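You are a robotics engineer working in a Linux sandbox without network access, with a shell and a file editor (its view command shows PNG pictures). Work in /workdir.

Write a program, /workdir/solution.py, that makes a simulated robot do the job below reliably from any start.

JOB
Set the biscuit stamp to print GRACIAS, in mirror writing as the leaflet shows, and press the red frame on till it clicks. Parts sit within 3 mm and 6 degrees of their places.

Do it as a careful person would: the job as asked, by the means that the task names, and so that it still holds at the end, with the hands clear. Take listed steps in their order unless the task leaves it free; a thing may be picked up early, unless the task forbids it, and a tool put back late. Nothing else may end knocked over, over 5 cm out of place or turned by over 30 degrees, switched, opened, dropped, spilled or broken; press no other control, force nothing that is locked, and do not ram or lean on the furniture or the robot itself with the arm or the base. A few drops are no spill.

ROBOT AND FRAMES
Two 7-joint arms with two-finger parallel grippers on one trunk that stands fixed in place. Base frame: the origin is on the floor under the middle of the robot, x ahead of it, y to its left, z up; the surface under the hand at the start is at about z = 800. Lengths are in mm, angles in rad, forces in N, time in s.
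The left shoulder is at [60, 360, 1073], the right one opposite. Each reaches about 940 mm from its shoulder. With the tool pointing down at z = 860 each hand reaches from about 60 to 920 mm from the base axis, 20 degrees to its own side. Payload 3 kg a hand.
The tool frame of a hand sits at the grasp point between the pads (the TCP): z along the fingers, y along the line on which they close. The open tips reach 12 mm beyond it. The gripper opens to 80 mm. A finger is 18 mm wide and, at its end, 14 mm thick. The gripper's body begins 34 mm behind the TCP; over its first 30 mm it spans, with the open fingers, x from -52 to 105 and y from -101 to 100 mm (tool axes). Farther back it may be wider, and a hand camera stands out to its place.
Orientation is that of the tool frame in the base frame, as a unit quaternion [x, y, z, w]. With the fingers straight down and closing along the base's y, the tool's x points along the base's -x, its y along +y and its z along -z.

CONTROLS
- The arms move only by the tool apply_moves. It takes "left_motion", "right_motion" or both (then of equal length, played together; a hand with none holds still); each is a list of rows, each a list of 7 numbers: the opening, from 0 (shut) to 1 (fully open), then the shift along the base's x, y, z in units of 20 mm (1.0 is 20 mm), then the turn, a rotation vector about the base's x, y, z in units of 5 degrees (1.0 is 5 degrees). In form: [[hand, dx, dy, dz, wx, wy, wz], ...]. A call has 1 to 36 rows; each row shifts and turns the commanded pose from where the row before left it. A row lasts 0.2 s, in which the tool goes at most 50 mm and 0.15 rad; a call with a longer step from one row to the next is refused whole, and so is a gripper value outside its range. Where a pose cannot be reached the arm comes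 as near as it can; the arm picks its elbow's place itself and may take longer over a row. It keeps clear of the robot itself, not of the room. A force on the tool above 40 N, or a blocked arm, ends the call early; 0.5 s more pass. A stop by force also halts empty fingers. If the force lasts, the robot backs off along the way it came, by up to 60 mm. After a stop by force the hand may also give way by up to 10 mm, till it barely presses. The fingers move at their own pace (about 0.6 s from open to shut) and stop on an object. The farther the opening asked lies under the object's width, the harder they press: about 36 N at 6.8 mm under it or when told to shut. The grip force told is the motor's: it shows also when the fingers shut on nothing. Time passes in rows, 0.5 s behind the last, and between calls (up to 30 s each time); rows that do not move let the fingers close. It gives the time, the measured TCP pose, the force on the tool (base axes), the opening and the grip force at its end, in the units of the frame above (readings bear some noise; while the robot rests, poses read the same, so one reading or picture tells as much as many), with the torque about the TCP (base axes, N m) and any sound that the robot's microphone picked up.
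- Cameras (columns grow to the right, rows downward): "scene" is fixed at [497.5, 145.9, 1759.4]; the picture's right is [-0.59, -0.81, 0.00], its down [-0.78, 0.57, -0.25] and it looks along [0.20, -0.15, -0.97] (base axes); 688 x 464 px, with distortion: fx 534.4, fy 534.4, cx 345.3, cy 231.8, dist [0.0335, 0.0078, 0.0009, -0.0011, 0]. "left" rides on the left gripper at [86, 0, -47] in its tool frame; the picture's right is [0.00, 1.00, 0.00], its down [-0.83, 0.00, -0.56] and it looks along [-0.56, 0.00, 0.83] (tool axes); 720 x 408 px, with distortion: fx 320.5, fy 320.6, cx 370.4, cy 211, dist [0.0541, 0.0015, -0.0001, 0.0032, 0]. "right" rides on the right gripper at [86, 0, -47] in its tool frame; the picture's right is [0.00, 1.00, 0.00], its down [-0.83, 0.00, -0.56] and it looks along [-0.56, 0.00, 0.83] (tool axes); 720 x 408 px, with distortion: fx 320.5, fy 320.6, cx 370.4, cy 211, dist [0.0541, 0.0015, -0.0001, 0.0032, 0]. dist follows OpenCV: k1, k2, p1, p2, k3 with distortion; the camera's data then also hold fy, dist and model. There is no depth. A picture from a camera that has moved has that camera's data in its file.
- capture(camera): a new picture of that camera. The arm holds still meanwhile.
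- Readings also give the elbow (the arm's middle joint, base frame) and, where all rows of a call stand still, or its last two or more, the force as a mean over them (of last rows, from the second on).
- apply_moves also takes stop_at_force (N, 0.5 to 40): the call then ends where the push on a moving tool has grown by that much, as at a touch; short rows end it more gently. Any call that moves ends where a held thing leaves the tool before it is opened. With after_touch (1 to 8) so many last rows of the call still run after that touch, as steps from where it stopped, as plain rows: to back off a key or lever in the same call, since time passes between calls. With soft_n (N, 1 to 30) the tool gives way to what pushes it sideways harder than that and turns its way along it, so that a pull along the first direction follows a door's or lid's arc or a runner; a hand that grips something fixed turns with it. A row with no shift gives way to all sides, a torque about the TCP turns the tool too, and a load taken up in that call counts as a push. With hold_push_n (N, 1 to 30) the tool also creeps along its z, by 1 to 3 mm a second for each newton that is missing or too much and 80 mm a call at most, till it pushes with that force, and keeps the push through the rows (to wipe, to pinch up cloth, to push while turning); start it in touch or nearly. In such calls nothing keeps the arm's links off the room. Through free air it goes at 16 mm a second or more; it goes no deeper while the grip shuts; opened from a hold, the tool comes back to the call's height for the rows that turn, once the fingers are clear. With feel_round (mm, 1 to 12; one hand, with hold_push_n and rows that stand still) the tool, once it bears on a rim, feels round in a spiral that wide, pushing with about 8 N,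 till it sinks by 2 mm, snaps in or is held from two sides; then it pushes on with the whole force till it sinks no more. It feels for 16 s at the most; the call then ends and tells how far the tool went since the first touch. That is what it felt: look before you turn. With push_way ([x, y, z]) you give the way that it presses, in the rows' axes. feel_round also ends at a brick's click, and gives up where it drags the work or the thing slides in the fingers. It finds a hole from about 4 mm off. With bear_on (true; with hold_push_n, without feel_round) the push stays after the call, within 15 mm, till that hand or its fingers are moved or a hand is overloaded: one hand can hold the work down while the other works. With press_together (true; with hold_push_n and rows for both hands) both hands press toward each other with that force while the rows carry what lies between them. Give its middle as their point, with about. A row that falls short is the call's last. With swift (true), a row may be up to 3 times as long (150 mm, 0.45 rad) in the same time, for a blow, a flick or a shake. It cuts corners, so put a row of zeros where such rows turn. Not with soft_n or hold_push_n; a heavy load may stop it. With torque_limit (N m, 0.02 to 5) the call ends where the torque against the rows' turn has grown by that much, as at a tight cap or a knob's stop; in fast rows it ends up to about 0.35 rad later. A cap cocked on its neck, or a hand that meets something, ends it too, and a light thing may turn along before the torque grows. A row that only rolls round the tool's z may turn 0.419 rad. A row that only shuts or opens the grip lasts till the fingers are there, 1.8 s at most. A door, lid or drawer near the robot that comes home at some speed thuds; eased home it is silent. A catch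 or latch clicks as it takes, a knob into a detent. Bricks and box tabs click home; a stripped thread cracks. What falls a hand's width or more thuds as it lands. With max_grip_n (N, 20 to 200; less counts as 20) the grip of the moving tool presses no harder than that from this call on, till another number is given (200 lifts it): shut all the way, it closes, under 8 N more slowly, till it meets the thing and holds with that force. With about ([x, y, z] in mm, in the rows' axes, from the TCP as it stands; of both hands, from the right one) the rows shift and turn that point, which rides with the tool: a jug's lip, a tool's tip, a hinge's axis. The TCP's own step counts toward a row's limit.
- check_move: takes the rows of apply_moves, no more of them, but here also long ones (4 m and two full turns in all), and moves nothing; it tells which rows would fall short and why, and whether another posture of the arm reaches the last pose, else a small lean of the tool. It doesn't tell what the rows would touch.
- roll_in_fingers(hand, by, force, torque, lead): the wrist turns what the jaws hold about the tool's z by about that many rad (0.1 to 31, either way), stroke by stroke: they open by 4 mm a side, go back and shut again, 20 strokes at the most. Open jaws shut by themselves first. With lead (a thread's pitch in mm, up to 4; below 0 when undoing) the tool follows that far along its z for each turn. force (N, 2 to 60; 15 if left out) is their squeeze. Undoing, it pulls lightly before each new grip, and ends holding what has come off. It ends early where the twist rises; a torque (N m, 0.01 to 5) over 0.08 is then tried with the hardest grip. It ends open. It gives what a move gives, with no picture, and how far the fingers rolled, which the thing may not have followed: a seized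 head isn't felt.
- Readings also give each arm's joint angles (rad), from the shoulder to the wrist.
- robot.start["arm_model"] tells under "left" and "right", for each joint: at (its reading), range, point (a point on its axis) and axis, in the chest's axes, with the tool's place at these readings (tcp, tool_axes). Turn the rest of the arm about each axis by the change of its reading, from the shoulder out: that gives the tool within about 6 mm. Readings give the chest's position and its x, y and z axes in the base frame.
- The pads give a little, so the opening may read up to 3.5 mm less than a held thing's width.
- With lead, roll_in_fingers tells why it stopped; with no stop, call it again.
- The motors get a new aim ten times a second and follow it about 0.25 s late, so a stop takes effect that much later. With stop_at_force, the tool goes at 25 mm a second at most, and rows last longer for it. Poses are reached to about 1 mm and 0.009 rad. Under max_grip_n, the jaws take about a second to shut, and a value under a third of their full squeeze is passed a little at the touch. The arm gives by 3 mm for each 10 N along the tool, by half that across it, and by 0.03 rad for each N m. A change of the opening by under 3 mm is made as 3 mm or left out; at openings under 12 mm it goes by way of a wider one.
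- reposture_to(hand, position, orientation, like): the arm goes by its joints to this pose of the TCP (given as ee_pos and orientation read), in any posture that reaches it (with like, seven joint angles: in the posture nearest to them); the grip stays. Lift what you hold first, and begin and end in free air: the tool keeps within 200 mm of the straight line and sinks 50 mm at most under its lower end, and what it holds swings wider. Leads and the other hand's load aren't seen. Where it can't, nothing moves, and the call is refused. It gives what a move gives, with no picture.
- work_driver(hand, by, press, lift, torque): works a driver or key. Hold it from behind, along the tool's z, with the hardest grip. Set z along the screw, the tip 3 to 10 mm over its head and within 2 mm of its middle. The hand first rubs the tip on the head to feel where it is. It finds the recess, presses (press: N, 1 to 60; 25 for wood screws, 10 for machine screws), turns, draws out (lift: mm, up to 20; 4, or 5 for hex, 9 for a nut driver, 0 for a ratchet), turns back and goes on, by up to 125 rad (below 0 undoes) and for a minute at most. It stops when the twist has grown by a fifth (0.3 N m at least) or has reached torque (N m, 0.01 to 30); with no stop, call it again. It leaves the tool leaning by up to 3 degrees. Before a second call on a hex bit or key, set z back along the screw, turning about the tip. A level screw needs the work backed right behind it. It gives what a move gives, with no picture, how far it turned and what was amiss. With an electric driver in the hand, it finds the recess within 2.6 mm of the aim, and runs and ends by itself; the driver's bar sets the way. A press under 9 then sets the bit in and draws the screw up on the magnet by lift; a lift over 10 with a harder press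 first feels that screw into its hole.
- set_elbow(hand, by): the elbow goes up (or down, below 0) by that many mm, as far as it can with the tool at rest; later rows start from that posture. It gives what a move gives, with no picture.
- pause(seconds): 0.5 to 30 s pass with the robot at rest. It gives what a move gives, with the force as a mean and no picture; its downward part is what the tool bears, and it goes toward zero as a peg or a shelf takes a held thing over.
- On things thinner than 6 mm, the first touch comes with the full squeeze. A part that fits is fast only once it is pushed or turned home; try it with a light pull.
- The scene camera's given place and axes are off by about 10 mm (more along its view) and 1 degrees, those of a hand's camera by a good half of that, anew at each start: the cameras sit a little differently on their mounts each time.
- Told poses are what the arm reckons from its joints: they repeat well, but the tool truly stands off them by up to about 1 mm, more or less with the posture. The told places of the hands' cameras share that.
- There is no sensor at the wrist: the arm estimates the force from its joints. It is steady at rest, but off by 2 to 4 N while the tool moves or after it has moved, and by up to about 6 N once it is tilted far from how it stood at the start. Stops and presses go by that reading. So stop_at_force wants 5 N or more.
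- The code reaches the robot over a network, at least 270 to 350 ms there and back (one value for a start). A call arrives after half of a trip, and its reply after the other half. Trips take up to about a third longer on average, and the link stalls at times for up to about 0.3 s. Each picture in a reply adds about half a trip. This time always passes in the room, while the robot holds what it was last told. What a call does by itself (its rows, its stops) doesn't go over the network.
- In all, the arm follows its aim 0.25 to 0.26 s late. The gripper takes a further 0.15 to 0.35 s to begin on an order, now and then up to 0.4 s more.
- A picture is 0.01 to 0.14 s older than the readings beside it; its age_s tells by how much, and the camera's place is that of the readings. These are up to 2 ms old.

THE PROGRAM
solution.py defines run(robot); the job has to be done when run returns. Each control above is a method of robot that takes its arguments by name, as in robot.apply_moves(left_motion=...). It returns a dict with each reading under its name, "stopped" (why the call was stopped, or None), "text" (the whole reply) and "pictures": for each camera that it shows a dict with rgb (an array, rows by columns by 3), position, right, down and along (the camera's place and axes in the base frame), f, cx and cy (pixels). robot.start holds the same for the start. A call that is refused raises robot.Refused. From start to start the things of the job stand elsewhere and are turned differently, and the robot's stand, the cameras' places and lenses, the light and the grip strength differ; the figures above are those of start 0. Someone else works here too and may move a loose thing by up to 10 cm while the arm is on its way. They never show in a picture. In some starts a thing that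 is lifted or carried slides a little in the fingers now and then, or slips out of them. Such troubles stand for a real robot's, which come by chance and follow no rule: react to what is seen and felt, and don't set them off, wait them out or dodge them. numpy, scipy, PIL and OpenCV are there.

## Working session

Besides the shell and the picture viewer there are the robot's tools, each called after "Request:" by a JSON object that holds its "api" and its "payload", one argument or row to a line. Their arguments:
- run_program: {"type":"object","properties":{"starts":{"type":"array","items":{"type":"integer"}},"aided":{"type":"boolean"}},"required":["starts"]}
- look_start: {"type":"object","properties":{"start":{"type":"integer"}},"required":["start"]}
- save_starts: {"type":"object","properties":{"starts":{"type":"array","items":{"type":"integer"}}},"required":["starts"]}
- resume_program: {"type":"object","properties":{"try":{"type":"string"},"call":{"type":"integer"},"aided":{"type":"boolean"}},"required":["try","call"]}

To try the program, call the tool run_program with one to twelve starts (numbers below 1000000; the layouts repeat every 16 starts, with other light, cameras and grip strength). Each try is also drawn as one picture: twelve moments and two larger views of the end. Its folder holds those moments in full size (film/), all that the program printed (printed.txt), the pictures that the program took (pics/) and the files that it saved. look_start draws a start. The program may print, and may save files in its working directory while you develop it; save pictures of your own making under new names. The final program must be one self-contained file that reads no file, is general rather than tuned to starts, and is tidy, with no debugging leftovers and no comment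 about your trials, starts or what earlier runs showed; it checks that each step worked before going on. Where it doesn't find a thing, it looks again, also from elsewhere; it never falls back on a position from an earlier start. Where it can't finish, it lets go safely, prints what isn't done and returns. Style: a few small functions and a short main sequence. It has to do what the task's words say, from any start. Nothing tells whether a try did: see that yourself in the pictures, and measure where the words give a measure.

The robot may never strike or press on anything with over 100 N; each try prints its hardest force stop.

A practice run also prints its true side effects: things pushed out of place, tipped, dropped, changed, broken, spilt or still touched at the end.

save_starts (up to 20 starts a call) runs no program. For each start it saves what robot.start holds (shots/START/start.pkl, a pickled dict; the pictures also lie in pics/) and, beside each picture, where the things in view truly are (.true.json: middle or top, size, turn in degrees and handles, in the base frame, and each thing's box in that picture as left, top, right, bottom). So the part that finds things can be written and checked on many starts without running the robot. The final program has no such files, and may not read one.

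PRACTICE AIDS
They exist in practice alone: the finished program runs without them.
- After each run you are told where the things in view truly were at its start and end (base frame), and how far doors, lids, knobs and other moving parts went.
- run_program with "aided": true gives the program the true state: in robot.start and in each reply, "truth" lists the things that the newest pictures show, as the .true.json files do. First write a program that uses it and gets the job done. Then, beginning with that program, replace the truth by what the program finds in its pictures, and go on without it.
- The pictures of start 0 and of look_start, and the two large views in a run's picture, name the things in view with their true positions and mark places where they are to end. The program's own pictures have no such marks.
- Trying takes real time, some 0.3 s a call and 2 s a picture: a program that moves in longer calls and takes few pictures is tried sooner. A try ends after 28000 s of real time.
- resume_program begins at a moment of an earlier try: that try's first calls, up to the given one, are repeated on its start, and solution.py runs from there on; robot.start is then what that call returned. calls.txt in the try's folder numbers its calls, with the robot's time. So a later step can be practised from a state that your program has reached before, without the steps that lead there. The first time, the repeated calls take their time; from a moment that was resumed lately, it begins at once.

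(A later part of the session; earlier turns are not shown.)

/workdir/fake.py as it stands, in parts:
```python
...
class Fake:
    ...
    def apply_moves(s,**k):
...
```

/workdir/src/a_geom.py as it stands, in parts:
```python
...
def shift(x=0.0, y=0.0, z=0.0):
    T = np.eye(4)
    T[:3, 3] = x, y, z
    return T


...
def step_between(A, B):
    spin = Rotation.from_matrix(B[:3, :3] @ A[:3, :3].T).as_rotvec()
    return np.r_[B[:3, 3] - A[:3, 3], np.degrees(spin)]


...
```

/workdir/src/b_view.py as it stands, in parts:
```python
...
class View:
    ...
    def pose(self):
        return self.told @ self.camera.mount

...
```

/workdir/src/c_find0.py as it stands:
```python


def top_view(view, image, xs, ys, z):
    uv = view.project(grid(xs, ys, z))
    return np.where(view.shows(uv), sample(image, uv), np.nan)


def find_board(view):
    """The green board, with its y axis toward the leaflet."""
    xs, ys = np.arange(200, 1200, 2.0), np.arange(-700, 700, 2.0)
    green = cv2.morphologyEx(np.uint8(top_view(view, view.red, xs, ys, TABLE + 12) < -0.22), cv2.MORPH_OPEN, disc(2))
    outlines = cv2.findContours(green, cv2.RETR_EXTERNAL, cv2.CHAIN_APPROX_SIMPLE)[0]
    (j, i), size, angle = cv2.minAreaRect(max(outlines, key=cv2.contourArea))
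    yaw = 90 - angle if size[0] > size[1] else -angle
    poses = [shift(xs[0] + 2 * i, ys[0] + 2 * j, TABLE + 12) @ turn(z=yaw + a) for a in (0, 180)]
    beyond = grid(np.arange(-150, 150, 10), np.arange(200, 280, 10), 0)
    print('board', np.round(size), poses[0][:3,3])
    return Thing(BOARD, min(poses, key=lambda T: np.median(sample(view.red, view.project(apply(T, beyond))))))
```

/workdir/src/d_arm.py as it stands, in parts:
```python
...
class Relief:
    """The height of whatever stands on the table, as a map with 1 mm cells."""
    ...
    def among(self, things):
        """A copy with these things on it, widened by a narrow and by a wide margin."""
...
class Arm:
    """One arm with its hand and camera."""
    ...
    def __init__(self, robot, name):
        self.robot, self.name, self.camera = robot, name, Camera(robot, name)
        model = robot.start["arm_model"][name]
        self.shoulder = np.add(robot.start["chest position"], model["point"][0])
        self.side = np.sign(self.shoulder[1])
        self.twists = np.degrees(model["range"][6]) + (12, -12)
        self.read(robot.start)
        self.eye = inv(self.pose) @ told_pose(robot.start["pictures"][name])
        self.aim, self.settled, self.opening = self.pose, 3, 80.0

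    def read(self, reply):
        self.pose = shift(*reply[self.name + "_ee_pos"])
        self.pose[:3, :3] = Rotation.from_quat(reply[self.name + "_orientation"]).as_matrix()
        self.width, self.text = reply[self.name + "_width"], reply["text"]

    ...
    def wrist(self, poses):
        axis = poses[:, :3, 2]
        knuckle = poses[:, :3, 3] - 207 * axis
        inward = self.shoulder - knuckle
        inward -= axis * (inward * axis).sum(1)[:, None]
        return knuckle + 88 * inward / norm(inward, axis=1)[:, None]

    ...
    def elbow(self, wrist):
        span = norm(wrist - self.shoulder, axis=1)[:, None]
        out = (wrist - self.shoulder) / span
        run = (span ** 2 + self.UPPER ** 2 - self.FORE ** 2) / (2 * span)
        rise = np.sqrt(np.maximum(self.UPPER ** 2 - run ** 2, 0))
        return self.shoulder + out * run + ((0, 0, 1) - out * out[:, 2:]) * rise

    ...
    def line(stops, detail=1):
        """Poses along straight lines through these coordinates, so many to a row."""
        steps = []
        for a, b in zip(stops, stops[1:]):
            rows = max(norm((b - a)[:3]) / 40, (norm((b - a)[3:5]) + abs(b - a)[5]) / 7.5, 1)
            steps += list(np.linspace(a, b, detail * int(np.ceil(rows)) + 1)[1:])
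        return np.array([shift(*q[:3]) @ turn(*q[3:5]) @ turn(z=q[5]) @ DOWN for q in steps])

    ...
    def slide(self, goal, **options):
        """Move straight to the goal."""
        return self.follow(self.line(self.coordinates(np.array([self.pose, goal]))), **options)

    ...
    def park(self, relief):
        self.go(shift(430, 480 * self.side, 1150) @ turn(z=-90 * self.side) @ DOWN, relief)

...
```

Request:
{"api": "run_program", "payload": {
  "starts": [0,1,3,4,7,8,10,13],
  "aided": true
}}

```text
start 0: the program ran to its end; ended at 70 s after 26 calls; force stops 0; side effects: none; picture: runs/009_start0/film.png
truly, at the start (base frame, mm): stamp block middle [766.0, -18.0, 831.0], turned -89.0 degrees; letter g tile middle [681.0, -268.0, 812.0], turned -39.0 degrees; letter r tile middle [674.0, 102.0, 824.0], turned 56.0 degrees; letter a tile middle [700.0, -296.0, 812.0], turned -95.0 degrees; letter c tile middle [811.0, 113.0, 824.0], turned -89.0 degrees; letter i tile middle [792.0, -190.0, 824.0], turned -89.0 degrees; letter a tile middle [592.0, 28.0, 824.0], turned 69.0 degrees; letter s tile middle [648.0, -125.0, 824.0], turned -7.0 degrees; stamp frame middle [533.0, 171.0, 816.0], turned 37.0 degrees; letter u tile middle [678.0, 171.0, 824.0], turned -87.0 degrees; wooden biscuit press middle [615.0, 455.0, 843.0], turned 90.0 degrees; letter p tile middle [689.0, -209.0, 824.0], turned 93.0 degrees; letter e tile middle [764.0, 117.0, 824.0], turned -91.0 degrees; dough ball middle [747.0, -305.0, 820.0]; dough ball middle [753.0, -382.0, 820.0]; white thread middle [664.0, -408.0, 801.0]
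truly, at the end (base frame, mm): stamp block middle [766.0, -18.0, 831.0], turned -89.0 degrees; letter g tile middle [681.0, -268.0, 812.0], turned -39.0 degrees; letter r tile middle [674.0, 102.0, 824.0], turned 56.0 degrees; letter a tile middle [700.0, -296.0, 812.0], turned -95.0 degrees; letter c tile middle [811.0, 113.0, 824.0], turned -89.0 degrees; letter i tile middle [792.0, -190.0, 824.0], turned -89.0 degrees; letter a tile middle [592.0, 28.0, 824.0], turned 69.0 degrees; letter s tile middle [648.0, -125.0, 824.0], turned -7.0 degrees; stamp frame middle [533.0, 171.0, 816.0], turned 37.0 degrees; wooden biscuit press middle [615.0, 455.0, 843.0], turned 90.0 degrees; white thread middle [664.0, -408.0, 801.0]
board [219. 139.] [691.9362793  -37.88421631 812.        ]
left [ 631.   32.  989.   -4.  -37. -210.] err [-0.44 -0.76  0.47  0.05 -0.04 -0.08] elbow [-0.  3.  2.] [0.679, 0.272, -0.201, 2.114, -0.874, 0.236, -2.361] 13.7
left [ 759.  119.  974.   -7.    7. -135.] err [-0.92  0.41 -0.01 -0.04 -0.08  0.11] elbow [-2. -4.  3.] [0.302, 0.766, -0.014, 1.162, 0.171, 1.299, -2.115] 18.5
left [657.  20. 994.  25.   4. -45.] err [ 0.35  0.19 -0.34 -0.12 -0.27  0.16] elbow [-20. -27.  -2.] [0.873, 0.75, -0.403, 1.201, -0.065, 1.51, -0.237] 23.5
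left [ 555.  108. 1010.  -15.  -10.    0.] err [ 0.54  0.36  0.05 -0.06  0.2  -0.15] elbow [-4. -2.  9.] [0.913, -0.003, -0.463, 2.327, 0.297, 0.569, 0.216] 27.6
left [723.  83. 995. -24.  24.  45.] err [-0.45  0.36 -0.    0.21  0.21  0.16] elbow [ -8. -37.  -5.] [0.469, 0.909, -0.419, 0.944, 0.798, 1.723, 0.895] 31.4
right [691. -86. 995. -34.   0.  90.] err [-0.09 -0.18 -0.04 -0.03 -0.02 -0.08] elbow [  9. -16.   2.] [0.478, 0.728, 0.113, 1.203, -0.564, 1.576, -0.892] 41.9
right [ 554. -186. 1009.   -4.  -18.   45.] err [-0.41 -0.35  0.37  0.22  0.12  0.01] elbow [-4. -3. 11.] [0.297, -0.091, 0.061, 2.433, -0.297, 0.55, -0.194] 45.7
right [ 688. -175.  994.   15.   20.    0.] err [-0.5   0.52 -0.41 -0.16  0.07  0.27] elbow [-3.  5.  5.] [0.187, 0.583, 0.009, 1.412, 0.314, 1.456, 0.108] 49.8
right [692. -31. 973. -10.   0. -90.] err [ 0.11 -0.17 -0.15  0.18  0.07 -0.09] elbow [-15.  26.  -1.] [0.74, 0.682, -0.311, 1.344, 0.049, 1.22, 2.042] 54.8
right [ 665. -185.  989.   23.  -29. -165.] err [ 0.28 -0.43 -0.15 -0.   -0.05 -0.22] elbow [-43. 146. -36.] [1.457, 0.55, -1.253, 2.147, 1.525, 0.654, 2.066] 59.6

start 1: the program crashed; ended at 57 s after 23 calls; force stops 0; side effects: none; picture: runs/009_start1/film.png
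truly, at the start (base frame, mm): stamp block middle [530.0, 70.0, 831.0], turned 90.0 degrees; letter g tile middle [596.0, 144.0, 824.0], turned -72.0 degrees; letter r tile middle [455.0, 25.0, 824.0], turned 174.0 degrees; letter a tile middle [456.0, 241.0, 824.0], turned -69.0 degrees; letter c tile middle [659.0, -109.0, 824.0], turned 139.0 degrees; letter i tile middle [630.0, 330.0, 812.0], turned 10.0 degrees; letter a tile middle [662.0, 17.0, 824.0], turned 103.0 degrees; letter s tile middle [478.0, 307.0, 812.0], turned -177.0 degrees; stamp frame middle [768.0, 139.0, 818.0], turned 131.0 degrees; letter p tile middle [610.0, 260.0, 824.0], turned -88.0 degrees; letter u tile middle [615.0, -120.0, 824.0], turned 93.0 degrees; dough ball middle [553.0, 355.0, 820.0]; letter e tile middle [530.0, -65.0, 824.0], turned 89.0 degrees; dough ball middle [547.0, 433.0, 820.0]; dough ball middle [478.0, 443.0, 817.0]; white thread middle [636.0, 458.0, 801.0]
truly, at the end (base frame, mm): stamp block middle [530.0, 70.0, 831.0], turned 90.0 degrees; letter g tile middle [596.0, 144.0, 824.0], turned -72.0 degrees; letter r tile middle [455.0, 25.0, 824.0], turned 174.0 degrees; letter a tile middle [456.0, 241.0, 824.0], turned -69.0 degrees; letter c tile middle [659.0, -109.0, 824.0], turned 139.0 degrees; letter i tile middle [630.0, 330.0, 812.0], turned 10.0 degrees; letter a tile middle [662.0, 17.0, 824.0], turned 103.0 degrees; letter s tile middle [478.0, 307.0, 812.0], turned -177.0 degrees; stamp frame middle [768.0, 139.0, 818.0], turned 131.0 degrees; small green board middle [590.0, 70.0, 806.0], turned 90.0 degrees; letter e tile middle [530.0, -65.0, 824.0], turned 89.0 degrees; letter u tile middle [615.0, -120.0, 824.0], turned 93.0 degrees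; letter p tile middle [610.0, 260.0, 824.0], turned -88.0 degrees; stamp leaflet middle [325.0, 60.0, 933.0], turned 90.0 degrees; dough ball middle [445.0, 535.0, 819.0]; dough ball middle [379.0, 503.0, 819.0]
truly, parts that move: scale power key slides from 0 (shut) to 2 (open) mm: -0 at the start, -0 to -0 on the way, -0 at the end; scale tare key slides from 0 (shut) to 2 (open) mm: -0 at the start, -0 to -0 on the way, -0 at the end
5.] err [-0.11  0.4  -0.06 -0.   -0.22 -0.1 ] elbow [-7.  7. 14.] [0.529, -0.077, -0.454, 2.323, 0.346, 0.951, -0.923] 20.8
left [646. 145. 995.   0.  34.   0.] err [-0.02 -0.24 -0.67  0.14  0.19  0.08] elbow [-12. -46.  -6.] [0.583, 0.768, -0.459, 1.161, 0.412, 1.873, 0.147] 24.9
left [556. 155. 994. -23.  -9.  75.] err [ 0.11 -0.29 -0.1   0.1  -0.22  0.16] elbow [-4.  1.  7.] [0.998, -0.031, -0.644, 2.4, 0.6, 0.545, 1.178] 29.8
right [ 651. -118.  973.    9.    5.  120.] err [-0.03  0.06 -0.74 -0.03  0.1  -0.12] elbow [-6. 17.  3.] [0.485, 0.393, -0.154, 1.791, 0.272, 1.012, -1.902] 40.0
right [614.   6. 995. -33.   9.  75.] err [-0.42  0.45  0.03 -0.24 -0.01  0.15] elbow [-17.  19.  -1.] [0.904, 0.829, -0.356, 1.054, -0.12, 1.754, -0.71] 43.9
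right [586. -80. 994.  20.  15. -15.] err [ 0.87 -0.01  0.44 -0.02  0.27 -0.02] elbow [-17.  42.   3.] [0.805, 0.332, -0.478, 1.866, 0.607, 1.208, 0.314] 49.4
right [ 627.   59.  973.  -10.    3. -105.] err [-0.07  0.43 -0.04  0.   -0.14  0.41] elbow [-75. 113. -78.] [1.391, 1.121, -1.274, 1.26, 0.892, 1.534, 2.068] 54.5
!! clock: 56.8
left_ee_pos: [430.1, 480.2, 1149.9]
left_orientation: [0.707, 0.707, 0.001, 0.001]
left_force: [0.6, -2.2, 0.4]
left_moment: [0.46, -0.08, -0.12]
left_width: 80.0
left_grip_force: 0.0
left_joint angles: [0.871, -0.949, -0.853, 2.344, -0.66, 1.546, -1.271]
left_elbow: [-38.0, 573.0, 1300.9]
right_ee_pos: [613.2, 11.8, 994.7]
right_orientation: [0.875, 0.48, 0.054, 0.028]
right_force: [1.2, -1.9, 0.8]
right_moment: [0.25, 0.22, 0.22]
right_width: 80.0
right_grip_force: 0.1
right_joint angles: [1.62, 1.573, -1.82, 1.684, 1.555, 1.698, 2.073]
right_elbow: [124.1, -40.0, 1092.9]
right hand out of reach, approached as far as the arm can: row 5 (row 5: joint 7 at its end (1 is at the shoulder); short by 7.0 mm and 0.052 rad)
right joints allow a turn about the tool's z of: [0.0, -5.76]
chest position: [0.1, -0.0, 1073.1]
chest axes: [[1.0, 0.0, -0.0001], [0.0, 1.0, 0.0], [0.0001, 0.0, 1.0]]
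Traceback (most recent call last):
  File "solution.py", line 511, in run
    arm.go(T, relief)
    ~~~~~~^^^^^^^^^^^
  File "solution.py", line 445, in go
    raise Trouble("the %s hand did not get where it should" % self.name)
<run_path>.Trouble: the right hand did not get where it should

start 3: the program ran to its end; ended at 68 s after 26 calls; force stops 0; side effects: none; picture: runs/009_start3/film.png
truly, at the start (base frame, mm): stamp block middle [720.0, -70.0, 831.0], turned -90.0 degrees; letter g tile middle [597.0, -128.0, 824.0], turned -117.0 degrees; letter r tile middle [823.0, 33.0, 809.0], turned -25.0 degrees; letter a tile middle [689.0, -233.0, 824.0], turned 71.0 degrees; letter c tile middle [532.0, 110.0, 824.0], turned -32.0 degrees; letter i tile middle [579.0, -320.0, 812.0], turned 88.0 degrees; letter a tile middle [733.0, 133.0, 824.0], turned 103.0 degrees; letter s tile middle [748.0, -281.0, 824.0], turned -73.0 degrees; stamp frame middle [499.0, -145.0, 816.0], turned 88.0 degrees; letter p tile middle [640.0, -260.0, 824.0], turned 92.0 degrees; dough ball middle [697.0, -355.0, 820.0]; wooden biscuit press middle [565.0, 405.0, 843.0], turned 90.0 degrees; dough ball middle [703.0, -433.0, 820.0]; letter u tile middle [635.0, 120.0, 824.0], turned -87.0 degrees; white thread middle [614.0, -458.0, 801.0]; small green board middle [660.0, -70.0, 806.0], turned -90.0 degrees
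truly, at the end (base frame, mm): stamp block middle [720.0, -70.0, 831.0], turned -90.0 degrees; letter g tile middle [597.0, -128.0, 824.0], turned -117.0 degrees; letter r tile middle [823.0, 33.0, 809.0], turned -25.0 degrees; letter a tile middle [689.0, -233.0, 824.0], turned 71.0 degrees; letter c tile middle [532.0, 110.0, 824.0], turned -32.0 degrees; letter i tile middle [579.0, -320.0, 812.0], turned 88.0 degrees; letter a tile middle [733.0, 133.0, 824.0], turned 103.0 degrees; letter s tile middle [748.0, -281.0, 824.0], turned -73.0 degrees; stamp frame middle [499.0, -145.0, 816.0], turned 88.0 degrees; wooden biscuit press middle [565.0, 405.0, 843.0], turned 90.0 degrees; white thread middle [614.0, -458.0, 801.0]; dough ball middle [684.0, -565.0, 818.0]; dough ball middle [703.0, -433.0, 820.0]; cream rag middle [390.0, 750.0, 815.0], its own corners [[400.0, 735.0, 801.0], [316.0, 669.0, 801.0], [268.0, 792.0, 822.0], [489.0, 828.0, 803.0]], 43% lying open; dough ball middle [697.0, -355.0, 820.0]; letter p tile middle [640.0, -260.0, 824.0], turned 92.0 degrees
truly, parts that move: scale tare key slides from 0 (shut) to 2 (open) mm: -0 at the start, -0 to -0 on the way, -0 at the end
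board [140. 216.] [671.50601196 -51.22283936 812.        ]
left [ 639.  -17. 1050.   -4.  -25. -225.] err [-0.78 -0.79 -0.01 -0.29  0.08 -0.11] elbow [-8. -8.  7.] [0.803, 0.286, -0.216, 1.883, -0.225, 0.595, -3.161] 13.1
left [ 739.  106.  974.   -7.    7. -135.] err [ 0.22 -0.33  0.14 -0.19 -0.02  0.11] elbow [-11. -36.  -2.] [0.555, 0.733, -0.346, 1.258, 0.4, 1.29, -2.203] 17.9
left [637.   7. 994.  25.   4. -45.] err [-0.07 -0.36 -0.18  0.03 -0.12 -0.22] elbow [-42. -60. -17.] [1.136, 0.817, -0.763, 1.253, 0.176, 1.51, -0.34] 22.9
left [ 535.   95. 1010.  -15.  -10.    0.] err [-0.3  -0.05  0.27 -0.08 -0.36  0.04] elbow [ 5. 18. 10.] [1.496, -0.08, -1.004, 2.382, 0.157, 0.525, 0.36] 26.8
left [703.  70. 995. -24.  24.  45.] err [ 0.19  0.29 -0.14  0.04 -0.13  0.  ] elbow [-17. -70. -18.] [0.696, 0.908, -0.747, 1.087, 1.009, 1.756, 0.806] 30.5
right [ 684. -100.  995.  -33.    9.   75.] err [ 0.2  -0.03 -0.48  0.17 -0.06 -0.11] elbow [  6. -12.   2.] [0.48, 0.784, 0.068, 1.093, -0.449, 1.707, -0.73] 40.4
right [ 525. -163. 1009.   -8.  -16.   30.] err [-0.14 -0.41  0.    0.13  0.04  0.28] elbow [-4. -4. 13.] [0.407, -0.12, 0.038, 2.438, -0.394, 0.663, 0.209] 44.5
right [ 655. -188.  993.   20.   15.  -15.] err [ 0.52  0.27  0.51 -0.17 -0.05 -0.05] elbow [-4. 13.  5.] [0.232, 0.41, -0.066, 1.696, 0.424, 1.281, 0.255] 48.3
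right [ 695.  -48.  973.  -10.    3. -105.] err [-0.18  0.72 -0.03  0.23 -0.27  0.09] elbow [-40.  80. -25.] [1.047, 0.838, -0.829, 1.319, 0.457, 1.319, 2.07] 53.3
right [ 643. -197.  989.   23.  -29. -165.] err [ 0.02 -0.28  0.1   0.04 -0.07  0.03] elbow [-51. 179. -56.] [1.6, 0.66, -1.431, 2.227, 1.62, 0.777, 2.026] 57.8

start 4: the program crashed; ended at 22 s after 8 calls; force stops 0; side effects: none; picture: runs/009_start4/film.png
truly, at the start (base frame, mm): stamp block middle [720.0, -20.0, 831.0], turned -90.0 degrees; letter g tile middle [728.0, -238.0, 824.0], turned -176.0 degrees; letter r tile middle [763.0, 113.0, 824.0], turned 95.0 degrees; letter a tile middle [576.0, -122.0, 824.0], turned -36.0 degrees; letter c tile middle [656.0, 58.0, 824.0], turned 60.0 degrees; letter i tile middle [779.0, -253.0, 818.0], turned 27.0 degrees; letter a tile middle [758.0, 168.0, 824.0], turned 13.0 degrees; letter s tile middle [602.0, -309.0, 812.0], turned 27.0 degrees; stamp frame middle [563.0, -30.0, 822.0], turned 29.0 degrees; wooden biscuit press middle [565.0, 455.0, 843.0], turned 90.0 degrees; letter u tile middle [635.0, 170.0, 824.0], turned -87.0 degrees; letter p tile middle [640.0, -210.0, 824.0], turned 92.0 degrees; dough ball middle [697.0, -305.0, 820.0]; letter e tile middle [720.0, 115.0, 824.0], turned -91.0 degrees; white thread middle [614.0, -408.0, 801.0]; small green board middle [660.0, -20.0, 806.0], turned -90.0 degrees
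truly, at the end (base frame, mm): stamp block middle [720.0, -20.0, 831.0], turned -90.0 degrees; letter g tile middle [728.0, -238.0, 824.0], turned -176.0 degrees; letter r tile middle [763.0, 113.0, 824.0], turned 95.0 degrees; letter a tile middle [576.0, -122.0, 824.0], turned -36.0 degrees; letter c tile middle [656.0, 58.0, 824.0], turned 60.0 degrees; letter i tile middle [779.0, -253.0, 818.0], turned 27.0 degrees; letter a tile middle [758.0, 168.0, 824.0], turned 13.0 degrees; letter s tile middle [602.0, -309.0, 812.0], turned 27.0 degrees; stamp frame middle [563.0, -30.0, 822.0], turned 29.0 degrees; letter e tile middle [720.0, 115.0, 824.0], turned -91.0 degrees; small green board middle [660.0, -20.0, 806.0], turned -90.0 degrees; letter u tile middle [635.0, 170.0, 824.0], turned -87.0 degrees; stamp leaflet middle [925.0, -10.0, 933.0], turned -90.0 degrees; letter p tile middle [640.0, -210.0, 824.0], turned 92.0 degrees; dough ball middle [697.0, -305.0, 820.0]; white thread middle [614.0, -408.0, 801.0]
board [141. 222.] [656.32128906 -24.25335693 812.        ]
left [ 641.  131.  989.  -30.  -22. -210.] err [ 0.31 -0.97  0.43  0.03  0.14 -0.1 ] elbow [ 48. 153. -49.] [2.232, -0.613, -1.915, 2.244, -0.545, 0.209, -3.054] 14.2
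left [ 697.   90.  995.    2.   -4. -150.] err [-0.39  0.38 -0.65  0.04  0.15  0.05] elbow [ 58. 114. -40.] [2.772, -0.768, -2.096, 1.564, -0.785, 1.203, -1.785] 18.4
!! clock: 21.4
left_ee_pos: [671.4, 54.3, 992.3]
left_orientation: [0.823, 0.549, 0.086, -0.116]
left_force: [0.5, 1.2, -0.9]
left_moment: [-0.07, 0.05, 0.03]
left_width: 79.9
left_grip_force: 0.1
left_joint angles: [2.855, -1.271, -1.576, 1.354, -1.433, 1.876, -0.92]
left_elbow: [373.1, 365.9, 1166.1]
left hand out of reach, approached as far as the arm can: row 8 (row 8: joint 1 at its end (1 is at the shoulder); short by 6.0 mm and 0.087 rad)
right_ee_pos: [429.7, -480.0, 1150.1]
right_orientation: [-0.707, 0.707, 0.001, 0.001]
right_force: [-0.1, -0.1, 0.2]
right_moment: [-0.26, -0.05, -0.15]
right_width: 79.9
right_grip_force: 0.1
right_joint angles: [0.236, -0.606, -0.45, 2.388, -0.255, 1.319, -1.649]
right_elbow: [-46.9, -421.9, 1374.9]
left joints allow a turn about the tool's z of: [2.618, -2.967]
chest position: [-0.1, 0.1, 1073.0]
chest axes: [[1.0, 0.0, 0.0], [0.0, 1.0, -0.0001], [0.0, 0.0001, 1.0]]
Traceback (most recent call last):
  File "solution.py", line 511, in run
    arm.go(T, relief)
    ~~~~~~^^^^^^^^^^^
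  File "solution.py", line 445, in go
    raise Trouble("the %s hand did not get where it should" % self.name)
<run_path>.Trouble: the left hand did not get where it should

start 7: the program crashed; ended at 59 s after 23 calls; force stops 0; side effects: none; picture: runs/009_start7/film.png
truly, at the start (base frame, mm): stamp block middle [630.0, 70.0, 831.0], turned 90.0 degrees; letter g tile middle [729.0, 344.0, 812.0], turned -104.0 degrees; letter r tile middle [718.0, -71.0, 824.0], turned -175.0 degrees; letter a tile middle [536.0, 198.0, 809.0], turned 155.0 degrees; letter c tile middle [571.0, -123.0, 824.0], turned 171.0 degrees; letter i tile middle [724.0, 223.0, 824.0], turned -110.0 degrees; letter a tile middle [774.0, -135.0, 824.0], turned 171.0 degrees; letter s tile middle [768.0, 242.0, 824.0], turned 94.0 degrees; stamp frame middle [866.0, -12.0, 818.0], turned 14.0 degrees; weighing scale middle [512.0, -350.0, 858.0], turned -90.0 degrees; scale tare key middle [384.0, -390.0, 865.0], slid to -0.0 (shut 0.0, open 2.0); scale power key middle [384.0, -441.0, 865.0], slid to -0.0 (shut 0.0, open 2.0); stamp leaflet middle [422.0, 56.0, 933.0], turned 89.0 degrees; letter e tile middle [630.0, -65.0, 824.0], turned 89.0 degrees; letter u tile middle [715.0, -120.0, 824.0], turned 93.0 degrees; dough block middle [475.0, 359.0, 811.0]
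truly, at the end (base frame, mm): stamp block middle [630.0, 70.0, 831.0], turned 90.0 degrees; letter g tile middle [729.0, 344.0, 812.0], turned -104.0 degrees; letter r tile middle [718.0, -71.0, 824.0], turned -175.0 degrees; letter a tile middle [536.0, 198.0, 809.0], turned 155.0 degrees; letter c tile middle [571.0, -123.0, 824.0], turned 171.0 degrees; letter i tile middle [724.0, 223.0, 824.0], turned -110.0 degrees; letter a tile middle [774.0, -135.0, 824.0], turned 171.0 degrees; letter s tile middle [768.0, 242.0, 824.0], turned 94.0 degrees; stamp frame middle [866.0, -12.0, 818.0], turned 14.0 degrees; small green board middle [690.0, 70.0, 806.0], turned 90.0 degrees; letter p tile middle [710.0, 260.0, 824.0], turned -88.0 degrees; letter e tile middle [630.0, -65.0, 824.0], turned 89.0 degrees; stamp leaflet middle [422.0, 56.0, 933.0], turned 89.0 degrees; letter u tile middle [715.0, -120.0, 824.0], turned 93.0 degrees; dough ball middle [653.0, 355.0, 820.0]; dough ball middle [397.0, 509.0, 819.0]
truly, parts that move: scale tare key slides from 0 (shut) to 2 (open) mm: -0 at the start, -0 to -0 on the way, -0 at the end; scale power key slides from 0 (shut) to 2 (open) mm: -0 at the start, -0 to -0 on the way, -0 at the end
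.42 -0.44 -0.36 -0.14 -0.02] elbow [-43. -99. -27.] [1.201, 0.688, -0.972, 1.628, 0.169, 1.286, -0.552] 23.6
left [ 554.  243. 1010.  -15.  -10.    0.] err [-0.34  0.66  0.61 -0.09  0.02  0.22] elbow [ 14. 100.  -4.] [1.389, -0.351, -1.204, 2.463, -0.18, 0.592, 0.311] 27.6
left [722. 218. 995. -24.  24.  45.] err [ 0.28 -0.2   0.05 -0.13 -0.09 -0.08] elbow [  9.  81. -28.] [2.686, -0.942, -2.239, 1.171, -0.169, 1.59, 1.107] 31.5
right [668.  44. 995. -29. -17. 120.] err [-0.29  0.22 -0.1   0.16 -0.2   0.08] elbow [ 10. -13.   3.] [0.672, 0.737, 0.086, 1.218, -0.651, 1.379, -1.164] 42.0
right [607. -39. 974.   5.  -9.  30.] err [ 0.15 -0.62  0.34 -0.04  0.25  0.26] elbow [ 2. -4.  4.] [0.466, 0.288, 0.065, 2.0, -0.026, 0.684, 0.019] 47.0
right [714. -30. 995.  29.  17. -60.] err [-0.41  0.38 -0.5  -0.01 -0.14 -0.13] elbow [-4.  8.  2.] [0.335, 0.745, -0.012, 1.204, 0.602, 1.365, 1.194] 52.4
right [ 637.  144. 1010.  -10.  -15.  -90.] err [-0.35  0.6   0.11  0.   -0.06 -0.08] elbow [-67.  77. -48.] [1.393, 1.044, -1.096, 1.14, 0.607, 1.265, 2.073] 56.4
!! clock: 58.7
left_ee_pos: [429.6, 480.4, 1150.0]
left_orientation: [0.707, 0.708, 0.001, 0.002]
left_force: [-2.0, -1.9, -1.2]
left_moment: [0.29, -0.12, 0.12]
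left_width: 80.1
left_grip_force: 0.1
left_joint angles: [1.016, -1.094, -0.897, 2.327, -0.771, 1.656, -1.161]
left_elbow: [-21.0, 613.1, 1264.0]
right_ee_pos: [661.7, 115.6, 1006.3]
right_orientation: [0.784, 0.608, 0.048, 0.116]
right_force: [-1.9, -0.4, -0.5]
right_moment: [-0.07, -0.07, -0.06]
right_width: 80.1
right_grip_force: 0.1
right_joint angles: [1.367, 1.59, -1.909, 1.105, 1.562, 1.686, 2.075]
right_elbow: [199.9, -65.8, 1094.0]
right hand out of reach, approached as far as the arm can: row 3 (row 3: joint 7 at its end (1 is at the shoulder); short by 5.0 mm and 0.035 rad)
right joints allow a turn about the tool's z of: [0.0, -5.585]
chest position: [0.1, -0.0, 1073.0]
chest axes: [[1.0, 0.0001, 0.0], [-0.0001, 1.0, 0.0], [0.0, 0.0, 1.0]]
Traceback (most recent call last):
  File "solution.py", line 511, in run
    arm.go(T, relief)
    ~~~~~~^^^^^^^^^^^
  File "solution.py", line 445, in go
    raise Trouble("the %s hand did not get where it should" % self.name)
<run_path>.Trouble: the right hand did not get where it should

start 8: the program crashed; ended at 57 s after 21 calls; force stops 0; side effects: none; picture: runs/009_start8/film.png
truly, at the start (base frame, mm): stamp block middle [720.0, -120.0, 831.0], turned -90.0 degrees; letter g tile middle [622.0, -238.0, 824.0], turned 61.0 degrees; letter r tile middle [606.0, -92.0, 824.0], turned -36.0 degrees; letter a tile middle [656.0, -367.0, 809.0], turned 143.0 degrees; letter c tile middle [769.0, 1.0, 824.0], turned 77.0 degrees; letter i tile middle [815.0, -280.0, 813.0], turned 97.0 degrees; letter a tile middle [677.0, 55.0, 824.0], turned -2.0 degrees; letter s tile middle [609.0, -179.0, 824.0], turned -3.0 degrees; stamp frame middle [487.0, -10.0, 817.0], turned -65.0 degrees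; letter p tile middle [640.0, -310.0, 824.0], turned 92.0 degrees; letter u tile middle [635.0, 70.0, 824.0], turned -87.0 degrees; wooden biscuit press middle [565.0, 355.0, 843.0], turned 90.0 degrees; dough ball middle [697.0, -405.0, 820.0]; weighing scale middle [838.0, 300.0, 858.0], turned 90.0 degrees; letter e tile middle [720.0, 15.0, 824.0], turned -91.0 degrees; small green board middle [660.0, -120.0, 806.0], turned -90.0 degrees
truly, at the end (base frame, mm): stamp block middle [720.0, -120.0, 831.0], turned -90.0 degrees; letter g tile middle [622.0, -238.0, 824.0], turned 61.0 degrees; letter r tile middle [606.0, -92.0, 824.0], turned -36.0 degrees; letter a tile middle [656.0, -367.0, 809.0], turned 143.0 degrees; letter c tile middle [769.0, 1.0, 824.0], turned 77.0 degrees; letter i tile middle [815.0, -280.0, 813.0], turned 97.0 degrees; letter a tile middle [677.0, 55.0, 824.0], turned -2.0 degrees; letter s tile middle [609.0, -179.0, 824.0], turned -3.0 degrees; stamp frame middle [487.0, -10.0, 817.0], turned -65.0 degrees; small green board middle [660.0, -120.0, 806.0], turned -90.0 degrees; stamp leaflet middle [925.0, -110.0, 933.0], turned -90.0 degrees; letter e tile middle [720.0, 15.0, 824.0], turned -91.0 degrees; letter p tile middle [640.0, -310.0, 824.0], turned 92.0 degrees; letter u tile middle [635.0, 70.0, 824.0], turned -87.0 degrees; dough ball middle [697.0, -405.0, 820.0]; dough block middle [876.0, -408.0, 811.0]
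3 -0.55 -0.44  0.13  0.12  0.08] elbow [ -7. -17.  -1.] [0.517, 0.759, -0.161, 1.187, 0.281, 1.285, -2.049] 19.1
left [623. -62. 994.  25.   4. -45.] err [-0.66 -0.83 -0.02  0.06 -0.05 -0.05] elbow [-25. -29.  -5.] [1.009, 0.908, -0.529, 0.963, 0.091, 1.655, -0.194] 24.1
left [ 522.   27. 1011.  -15.  -10.    0.] err [ 0.7   0.37  0.03 -0.06 -0.14 -0.1 ] elbow [-7. -6.  8.] [1.271, 0.031, -0.66, 2.3, 0.26, 0.536, 0.407] 28.2
left [690.   3. 995. -24.  24.  45.] err [ 0.44  0.09  0.03 -0.17  0.02 -0.09] elbow [-16. -49. -10.] [0.665, 0.89, -0.538, 1.028, 0.911, 1.669, 0.941] 32.1
right [ 636. -172.  995.  -29.  -17.  120.] err [ 0.12  0.47 -0.27  0.16 -0.11 -0.21] elbow [  4. -17.   6.] [0.37, 0.255, 0.091, 1.983, -0.749, 1.007, -1.187] 41.8
right [ 687. -178.  995.  -24.   24.   45.] err [-0.38  0.39  0.43 -0.04 -0.13  0.18] elbow [-0. -2.  4.] [0.379, 0.822, -0.024, 1.0, -0.229, 1.859, -0.435] 46.6
right [ 622. -239.  994.   25.    4.  -45.] err [-0.41 -0.82  0.15  0.19 -0.08 -0.11] elbow [-5. 13.  8.] [0.209, 0.183, -0.113, 2.058, 0.555, 0.998, 0.555] 52.2
!! clock: 57.1
left_ee_pos: [429.8, 480.6, 1150.1]
left_orientation: [0.706, 0.708, -0.001, 0.002]
left_force: [0.4, -0.2, 0.0]
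left_moment: [-0.04, 0.1, 0.0]
left_width: 80.1
left_grip_force: 0.0
left_joint angles: [0.693, -0.81, -0.768, 2.361, -0.529, 1.445, -1.389]
left_elbow: [-48.1, 524.0, 1333.9]
right_ee_pos: [721.9, -145.0, 974.3]
right_orientation: [0.908, 0.413, -0.076, 0.021]
right_force: [0.5, -0.8, 0.6]
right_moment: [0.03, 0.09, 0.15]
right_width: 80.1
right_grip_force: 0.1
right_joint angles: [1.091, 1.511, -1.77, 1.267, 1.445, 1.876, 2.075]
right_elbow: [277.0, -118.0, 1108.0]
right hand out of reach, approached as far as the arm can: row 17 (row 17: joint 7 at its end (1 is at the shoulder); short by 6.0 mm and 0.07 rad)
right joints allow a turn about the tool's z of: [0.0, -5.76]
chest position: [0.0, 0.2, 1073.0]
chest axes: [[1.0, 0.0003, 0.0], [-0.0003, 1.0, 0.0], [0.0, 0.0, 1.0]]
Traceback (most recent call last):
  File "solution.py", line 511, in run
    arm.go(T, relief)
    ~~~~~~^^^^^^^^^^^
  File "solution.py", line 445, in go
    raise Trouble("the %s hand did not get where it should" % self.name)
<run_path>.Trouble: the right hand did not get where it should

start 10: the program crashed; ended at 56 s after 21 calls; force stops 0; side effects: none; picture: runs/009_start10/film.png
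truly, at the start (base frame, mm): stamp block middle [501.0, -108.0, 830.0], turned 163.0 degrees; letter g tile middle [743.0, -305.0, 824.0], turned -54.0 degrees; letter r tile middle [590.0, 78.0, 824.0], turned -136.0 degrees; letter a tile middle [694.0, -355.0, 816.0], turned -1.0 degrees; letter c tile middle [665.0, 27.0, 824.0], turned -37.0 degrees; letter i tile middle [702.0, -311.0, 824.0], turned -175.0 degrees; letter a tile middle [629.0, -13.0, 824.0], turned 94.0 degrees; letter s tile middle [582.0, -380.0, 812.0], turned -77.0 degrees; stamp frame middle [518.0, -251.0, 822.0], turned 43.0 degrees; letter u tile middle [635.0, 70.0, 824.0], turned -87.0 degrees; wooden biscuit press middle [565.0, 355.0, 843.0], turned 90.0 degrees; letter p tile middle [640.0, -310.0, 824.0], turned 92.0 degrees; letter e tile middle [720.0, 15.0, 824.0], turned -91.0 degrees; weighing scale middle [838.0, 300.0, 858.0], turned 90.0 degrees; dough ball middle [697.0, -405.0, 820.0]; white thread middle [614.0, -508.0, 801.0]
truly, at the end (base frame, mm): stamp block middle [501.0, -108.0, 830.0], turned 163.0 degrees; letter g tile middle [743.0, -305.0, 824.0], turned -54.0 degrees; letter r tile middle [590.0, 78.0, 824.0], turned -136.0 degrees; letter a tile middle [694.0, -355.0, 816.0], turned -1.0 degrees; letter c tile middle [665.0, 27.0, 824.0], turned -37.0 degrees; letter i tile middle [702.0, -311.0, 824.0], turned -175.0 degrees; letter a tile middle [629.0, -13.0, 824.0], turned 94.0 degrees; letter s tile middle [582.0, -380.0, 812.0], turned -77.0 degrees; stamp frame middle [518.0, -251.0, 822.0], turned 43.0 degrees; small green board middle [660.0, -120.0, 806.0], turned -90.0 degrees; letter e tile middle [720.0, 15.0, 824.0], turned -91.0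 degrees; stamp leaflet middle [925.0, -110.0, 933.0], turned -90.0 degrees; letter p tile middle [640.0, -310.0, 824.0], turned 92.0 degrees; letter u tile middle [635.0, 70.0, 824.0], turned -87.0 degrees; dough ball middle [697.0, -405.0, 820.0]; dough block middle [876.0, -409.0, 811.0]
06 -0.04 -0.01] elbow [ -8. -19.   1.] [0.527, 0.744, -0.171, 1.216, 0.288, 1.269, -2.056] 18.8
left [617. -61. 994.  25.   4. -45.] err [-0.08 -0.15 -0.59 -0.1   0.08  0.24] elbow [-26. -29.  -8.] [1.023, 0.883, -0.529, 1.005, 0.087, 1.641, -0.187] 23.7
left [ 515.   26. 1010.  -15.  -10.    0.] err [-0.42  0.48 -0.28  0.05  0.11 -0.01] elbow [-6. -3.  9.] [1.325, 0.017, -0.703, 2.318, 0.239, 0.529, 0.435] 27.7
left [684.   0. 996. -24.  24.  45.] err [ 0.08  0.15 -0.43  0.14 -0.09 -0.03] elbow [-19. -52. -10.] [0.698, 0.873, -0.565, 1.068, 0.922, 1.66, 0.932] 31.4
right [ 630. -172.  994.  -29.  -17.  120.] err [ 0.03  0.6  -0.48  0.09  0.13  0.04] elbow [  3. -15.   6.] [0.396, 0.244, 0.066, 2.004, -0.745, 1.0, -1.185] 40.9
right [ 683. -177.  994.  -24.   24.   45.] err [-0.19  0.08  0.12 -0.14  0.15 -0.24] elbow [ 0. -0.  1.] [0.391, 0.815, -0.044, 1.019, -0.215, 1.854, -0.431] 45.7
right [ 620. -241.  993.   25.    4.  -45.] err [ 0.39 -0.3   0.29 -0.01 -0.28  0.01] elbow [-5. 14.  7.] [0.23, 0.182, -0.138, 2.063, 0.559, 0.995, 0.546] 51.2
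!! clock: 56.2
left_ee_pos: [429.9, 480.2, 1150.3]
left_orientation: [0.708, 0.707, 0.0, 0.001]
left_force: [-0.3, 0.6, -1.2]
left_moment: [-0.09, -0.16, 0.05]
left_width: 79.9
left_grip_force: 0.1
left_joint angles: [0.714, -0.822, -0.778, 2.36, -0.543, 1.454, -1.381]
left_elbow: [-47.1, 529.0, 1331.0]
right_ee_pos: [716.6, -147.3, 974.6]
right_orientation: [0.909, 0.409, -0.074, 0.022]
right_force: [-1.1, -0.8, -0.2]
right_moment: [0.11, 0.11, -0.11]
right_width: 79.9
right_grip_force: 0.1
right_joint angles: [1.119, 1.489, -1.742, 1.306, 1.408, 1.852, 2.07]
right_elbow: [270.1, -113.0, 1113.0]
right hand out of reach, approached as far as the arm can: row 17 (row 17: joint 7 at its end (1 is at the shoulder); short by 5.0 mm and 0.07 rad)
right joints allow a turn about the tool's z of: [0.0, -5.76]
chest position: [-0.1, -0.0, 1072.9]
chest axes: [[1.0, 0.0002, 0.0001], [-0.0002, 1.0, 0.0], [-0.0001, 0.0, 1.0]]
Traceback (most recent call last):
  File "solution.py", line 511, in run
    arm.go(T, relief)
    ~~~~~~^^^^^^^^^^^
  File "solution.py", line 445, in go
    raise Trouble("the %s hand did not get where it should" % self.name)
<run_path>.Trouble: the right hand did not get where it should

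start 13: the program crashed; ended at 63 s after 23 calls; force stops 0; side effects: none; picture: runs/009_start13/film.png
truly, at the start (base frame, mm): stamp block middle [813.0, 38.0, 819.0], turned -90.0 degrees; letter g tile middle [603.0, 177.0, 824.0], turned -23.0 degrees; letter r tile middle [733.0, -158.0, 824.0], turned 163.0 degrees; letter a tile middle [658.0, 96.0, 824.0], turned 62.0 degrees; letter c tile middle [776.0, -154.0, 824.0], turned -55.0 degrees; letter i tile middle [648.0, 261.0, 812.0], turned 28.0 degrees; letter a tile middle [485.0, -146.0, 809.0], turned 105.0 degrees; letter s tile middle [544.0, 197.0, 824.0], turned 60.0 degrees; stamp frame middle [807.0, 252.0, 810.0], turned -93.0 degrees; weighing scale middle [462.0, -400.0, 858.0], turned -90.0 degrees; stamp leaflet middle [375.0, 10.0, 933.0], turned 90.0 degrees; letter u tile middle [665.0, -170.0, 824.0], turned 92.0 degrees; dough block middle [425.0, 309.0, 811.0]; dough ball middle [603.0, 305.0, 820.0]; letter e tile middle [580.0, -115.0, 824.0], turned 89.0 degrees; wooden biscuit press middle [735.0, -455.0, 843.0], turned -90.0 degrees
truly, at the end (base frame, mm): stamp block middle [813.0, 38.0, 819.0], turned -90.0 degrees; letter g tile middle [603.0, 177.0, 824.0], turned -23.0 degrees; letter r tile middle [733.0, -158.0, 824.0], turned 163.0 degrees; letter a tile middle [658.0, 96.0, 824.0], turned 62.0 degrees; letter c tile middle [776.0, -154.0, 824.0], turned -55.0 degrees; letter i tile middle [648.0, 261.0, 812.0], turned 28.0 degrees; letter a tile middle [485.0, -146.0, 809.0], turned 105.0 degrees; letter s tile middle [544.0, 197.0, 824.0], turned 60.0 degrees; stamp frame middle [807.0, 252.0, 810.0], turned -93.0 degrees;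 small green board middle [640.0, 20.0, 806.0], turned 90.0 degrees; letter e tile middle [580.0, -115.0, 824.0], turned 89.0 degrees; letter u tile middle [665.0, -170.0, 824.0], turned 92.0 degrees; stamp leaflet middle [375.0, 10.0, 933.0], turned 90.0 degrees; letter p tile middle [660.0, 210.0, 824.0], turned -88.0 degrees; dough ball middle [429.0, 453.0, 819.0]; dough ball middle [406.0, 518.0, 818.0]
truly, parts that move: scale tare key slides from 0 (shut) to 2 (open) mm: -0 at the start, -0 to -0 on the way, -0 at the end; scale power key slides from 0 (shut) to 2 (open) mm: -0 at the start, -0 to -0 on the way, -0 at the end
3.  -9. -75.] err [-0.29  0.45  0.29  0.13 -0.14 -0.03] elbow [-28. -40.   2.] [1.335, 0.278, -0.852, 2.054, -0.278, 0.97, -0.646] 23.4
left [672. 152. 995.  -9.  33.  15.] err [0.39 0.2  0.08 0.2  0.04 0.2 ] elbow [-11. -62. -14.] [0.609, 0.867, -0.656, 1.072, 0.667, 1.918, 0.305] 29.4
left [572. 105. 988.  -9. -13.  75.] err [-0.12 -0.07  0.15 -0.26 -0.04  0.12] elbow [-39. -78.  -6.] [1.758, 0.29, -1.302, 2.272, 0.579, 0.578, 1.36] 34.0
right [630.   3. 995. -34.   0.  90.] err [ 0.07  0.52  0.21 -0.13  0.03 -0.18] elbow [ 3. -3.  2.] [0.721, 0.744, -0.028, 1.164, -0.426, 1.637, -0.812] 45.9
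right [ 493.  -98. 1009.   -4.  -18.   45.] err [-0.5   0.28 -0.35  0.24 -0.25  0.07] elbow [-1. -8. 12.] [0.656, -0.129, -0.075, 2.461, -0.4, 0.614, 0.099] 50.2
right [625. -87. 994.  15.  20.   0.] err [ 0.01 -0.27  0.1  -0.07  0.2   0.16] elbow [-10.  25.   3.] [0.518, 0.464, -0.208, 1.616, 0.456, 1.363, 0.154] 54.3
right [628.  58. 973. -10.   0. -90.] err [ 0.33  0.6  -0.35  0.1   0.17  0.07] elbow [-40.  53. -13.] [1.112, 0.749, -0.628, 1.349, 0.284, 1.267, 2.068] 59.4
!! clock: 63.2
left_ee_pos: [429.9, 480.0, 1149.7]
left_orientation: [0.707, 0.707, -0.001, -0.001]
left_force: [0.4, 1.1, 0.3]
left_moment: [-0.13, -0.18, 0.01]
left_width: 80.1
left_grip_force: 0.1
left_joint angles: [2.098, 0.663, -2.555, 2.381, 0.354, 1.354, -2.213]
left_elbow: [29.1, 216.1, 1364.0]
right_ee_pos: [613.9, -25.4, 981.6]
right_orientation: [0.899, 0.41, 0.157, -0.01]
right_force: [1.0, 0.2, -0.3]
right_moment: [-0.05, 0.2, -0.01]
right_width: 80.1
right_grip_force: 0.0
right_joint angles: [1.761, 1.386, -1.655, 1.946, 1.571, 1.335, 2.07]
right_elbow: [82.0, -40.8, 1138.2]
right hand out of reach, approached as far as the arm can: row 11 (row 11: joint 7 at its end (1 is at the shoulder); short by 9.0 mm and 0.087 rad)
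right joints allow a turn about the tool's z of: [0.0, -5.585]
chest position: [0.0, -0.1, 1073.0]
chest axes: [[1.0, 0.0, 0.0], [0.0, 1.0, 0.0], [0.0, 0.0, 1.0]]
Traceback (most recent call last):
  File "solution.py", line 511, in run
    arm.go(T, relief)
    ~~~~~~^^^^^^^^^^^
  File "solution.py", line 445, in go
    raise Trouble("the %s hand did not get where it should" % self.name)
<run_path>.Trouble: the right hand did not get where it should
```

```bash
cd /workdir
python3 - <<'EOF'
import re
p='/workdir/src/d_arm.py'; s=open(p).read()
s=s.replace('''self.twists = np.degrees(model["range"][6]) + (12, -12)''','''sense = -np.dot(model["axis"][6], model["tool_axes"][2])
        self.twists = np.sort(np.degrees(model["range"][6]) * sense) + (12, -12)''')
s=s.replace("shift(430, 480 * self.side, 1150)","shift(620, 480 * self.side, 1130)")
open(p,'w').write(s)
EOF
cat > src/x_elbow.py <<'EOF'


def run(robot):
    arm = Arm(robot, 'left'); empty = Relief().among([])
    def show(tag, r):
        arm.read(r)
        print(tag, r['clock'], np.round(r['left_joint angles'], 2), np.round(np.array(r['left_elbow']) - arm.elbow(arm.wrist(arm.pose[None]))[0]), np.round(step_between(T, arm.pose), 1), [l for l in r['text'].split('\n') if not l.startswith(('left_', 'right_', 'chest', 'clock')) and 'allow' not in l])
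    for q in ([430, 480, 1150, 0, 0, -90], [641, 131, 989, -30, -22, -210], [697, 90, 995, 2, -4, -150], [656, 20, 994, 25, 4, -45], [500, 250, 930, -20, 10, 60], [700, 100, 950, 20, 0, -120]):
        T = arm.line([np.array(q, float)] * 2)[0]
        arm.slide(T)
        show('at', robot.apply_moves(left_motion=[[1, 0, 0, 0, 0, 0, 0]]))
        try:
            show('  elbow', robot.set_elbow(hand='left', by=200))
        except robot.Refused as e:
            print('  refused', e)
        show('  then', robot.apply_moves(left_motion=[[1, 0, 0, 0, 0, 0, 0]]))
    print(robot.check_move(left_motion=[[1, 0, 0, 0, 0, 0, 1]] * 3))
    print(robot.check_move(left_motion=[[1, 2, 0, 0, 0, 0, 1]] * 6))
EOF
cat src/a_geom.py src/b_view.py src/c_find0.py src/d_arm.py src/x_elbow.py > solution.py
```

```text
(no output)
```

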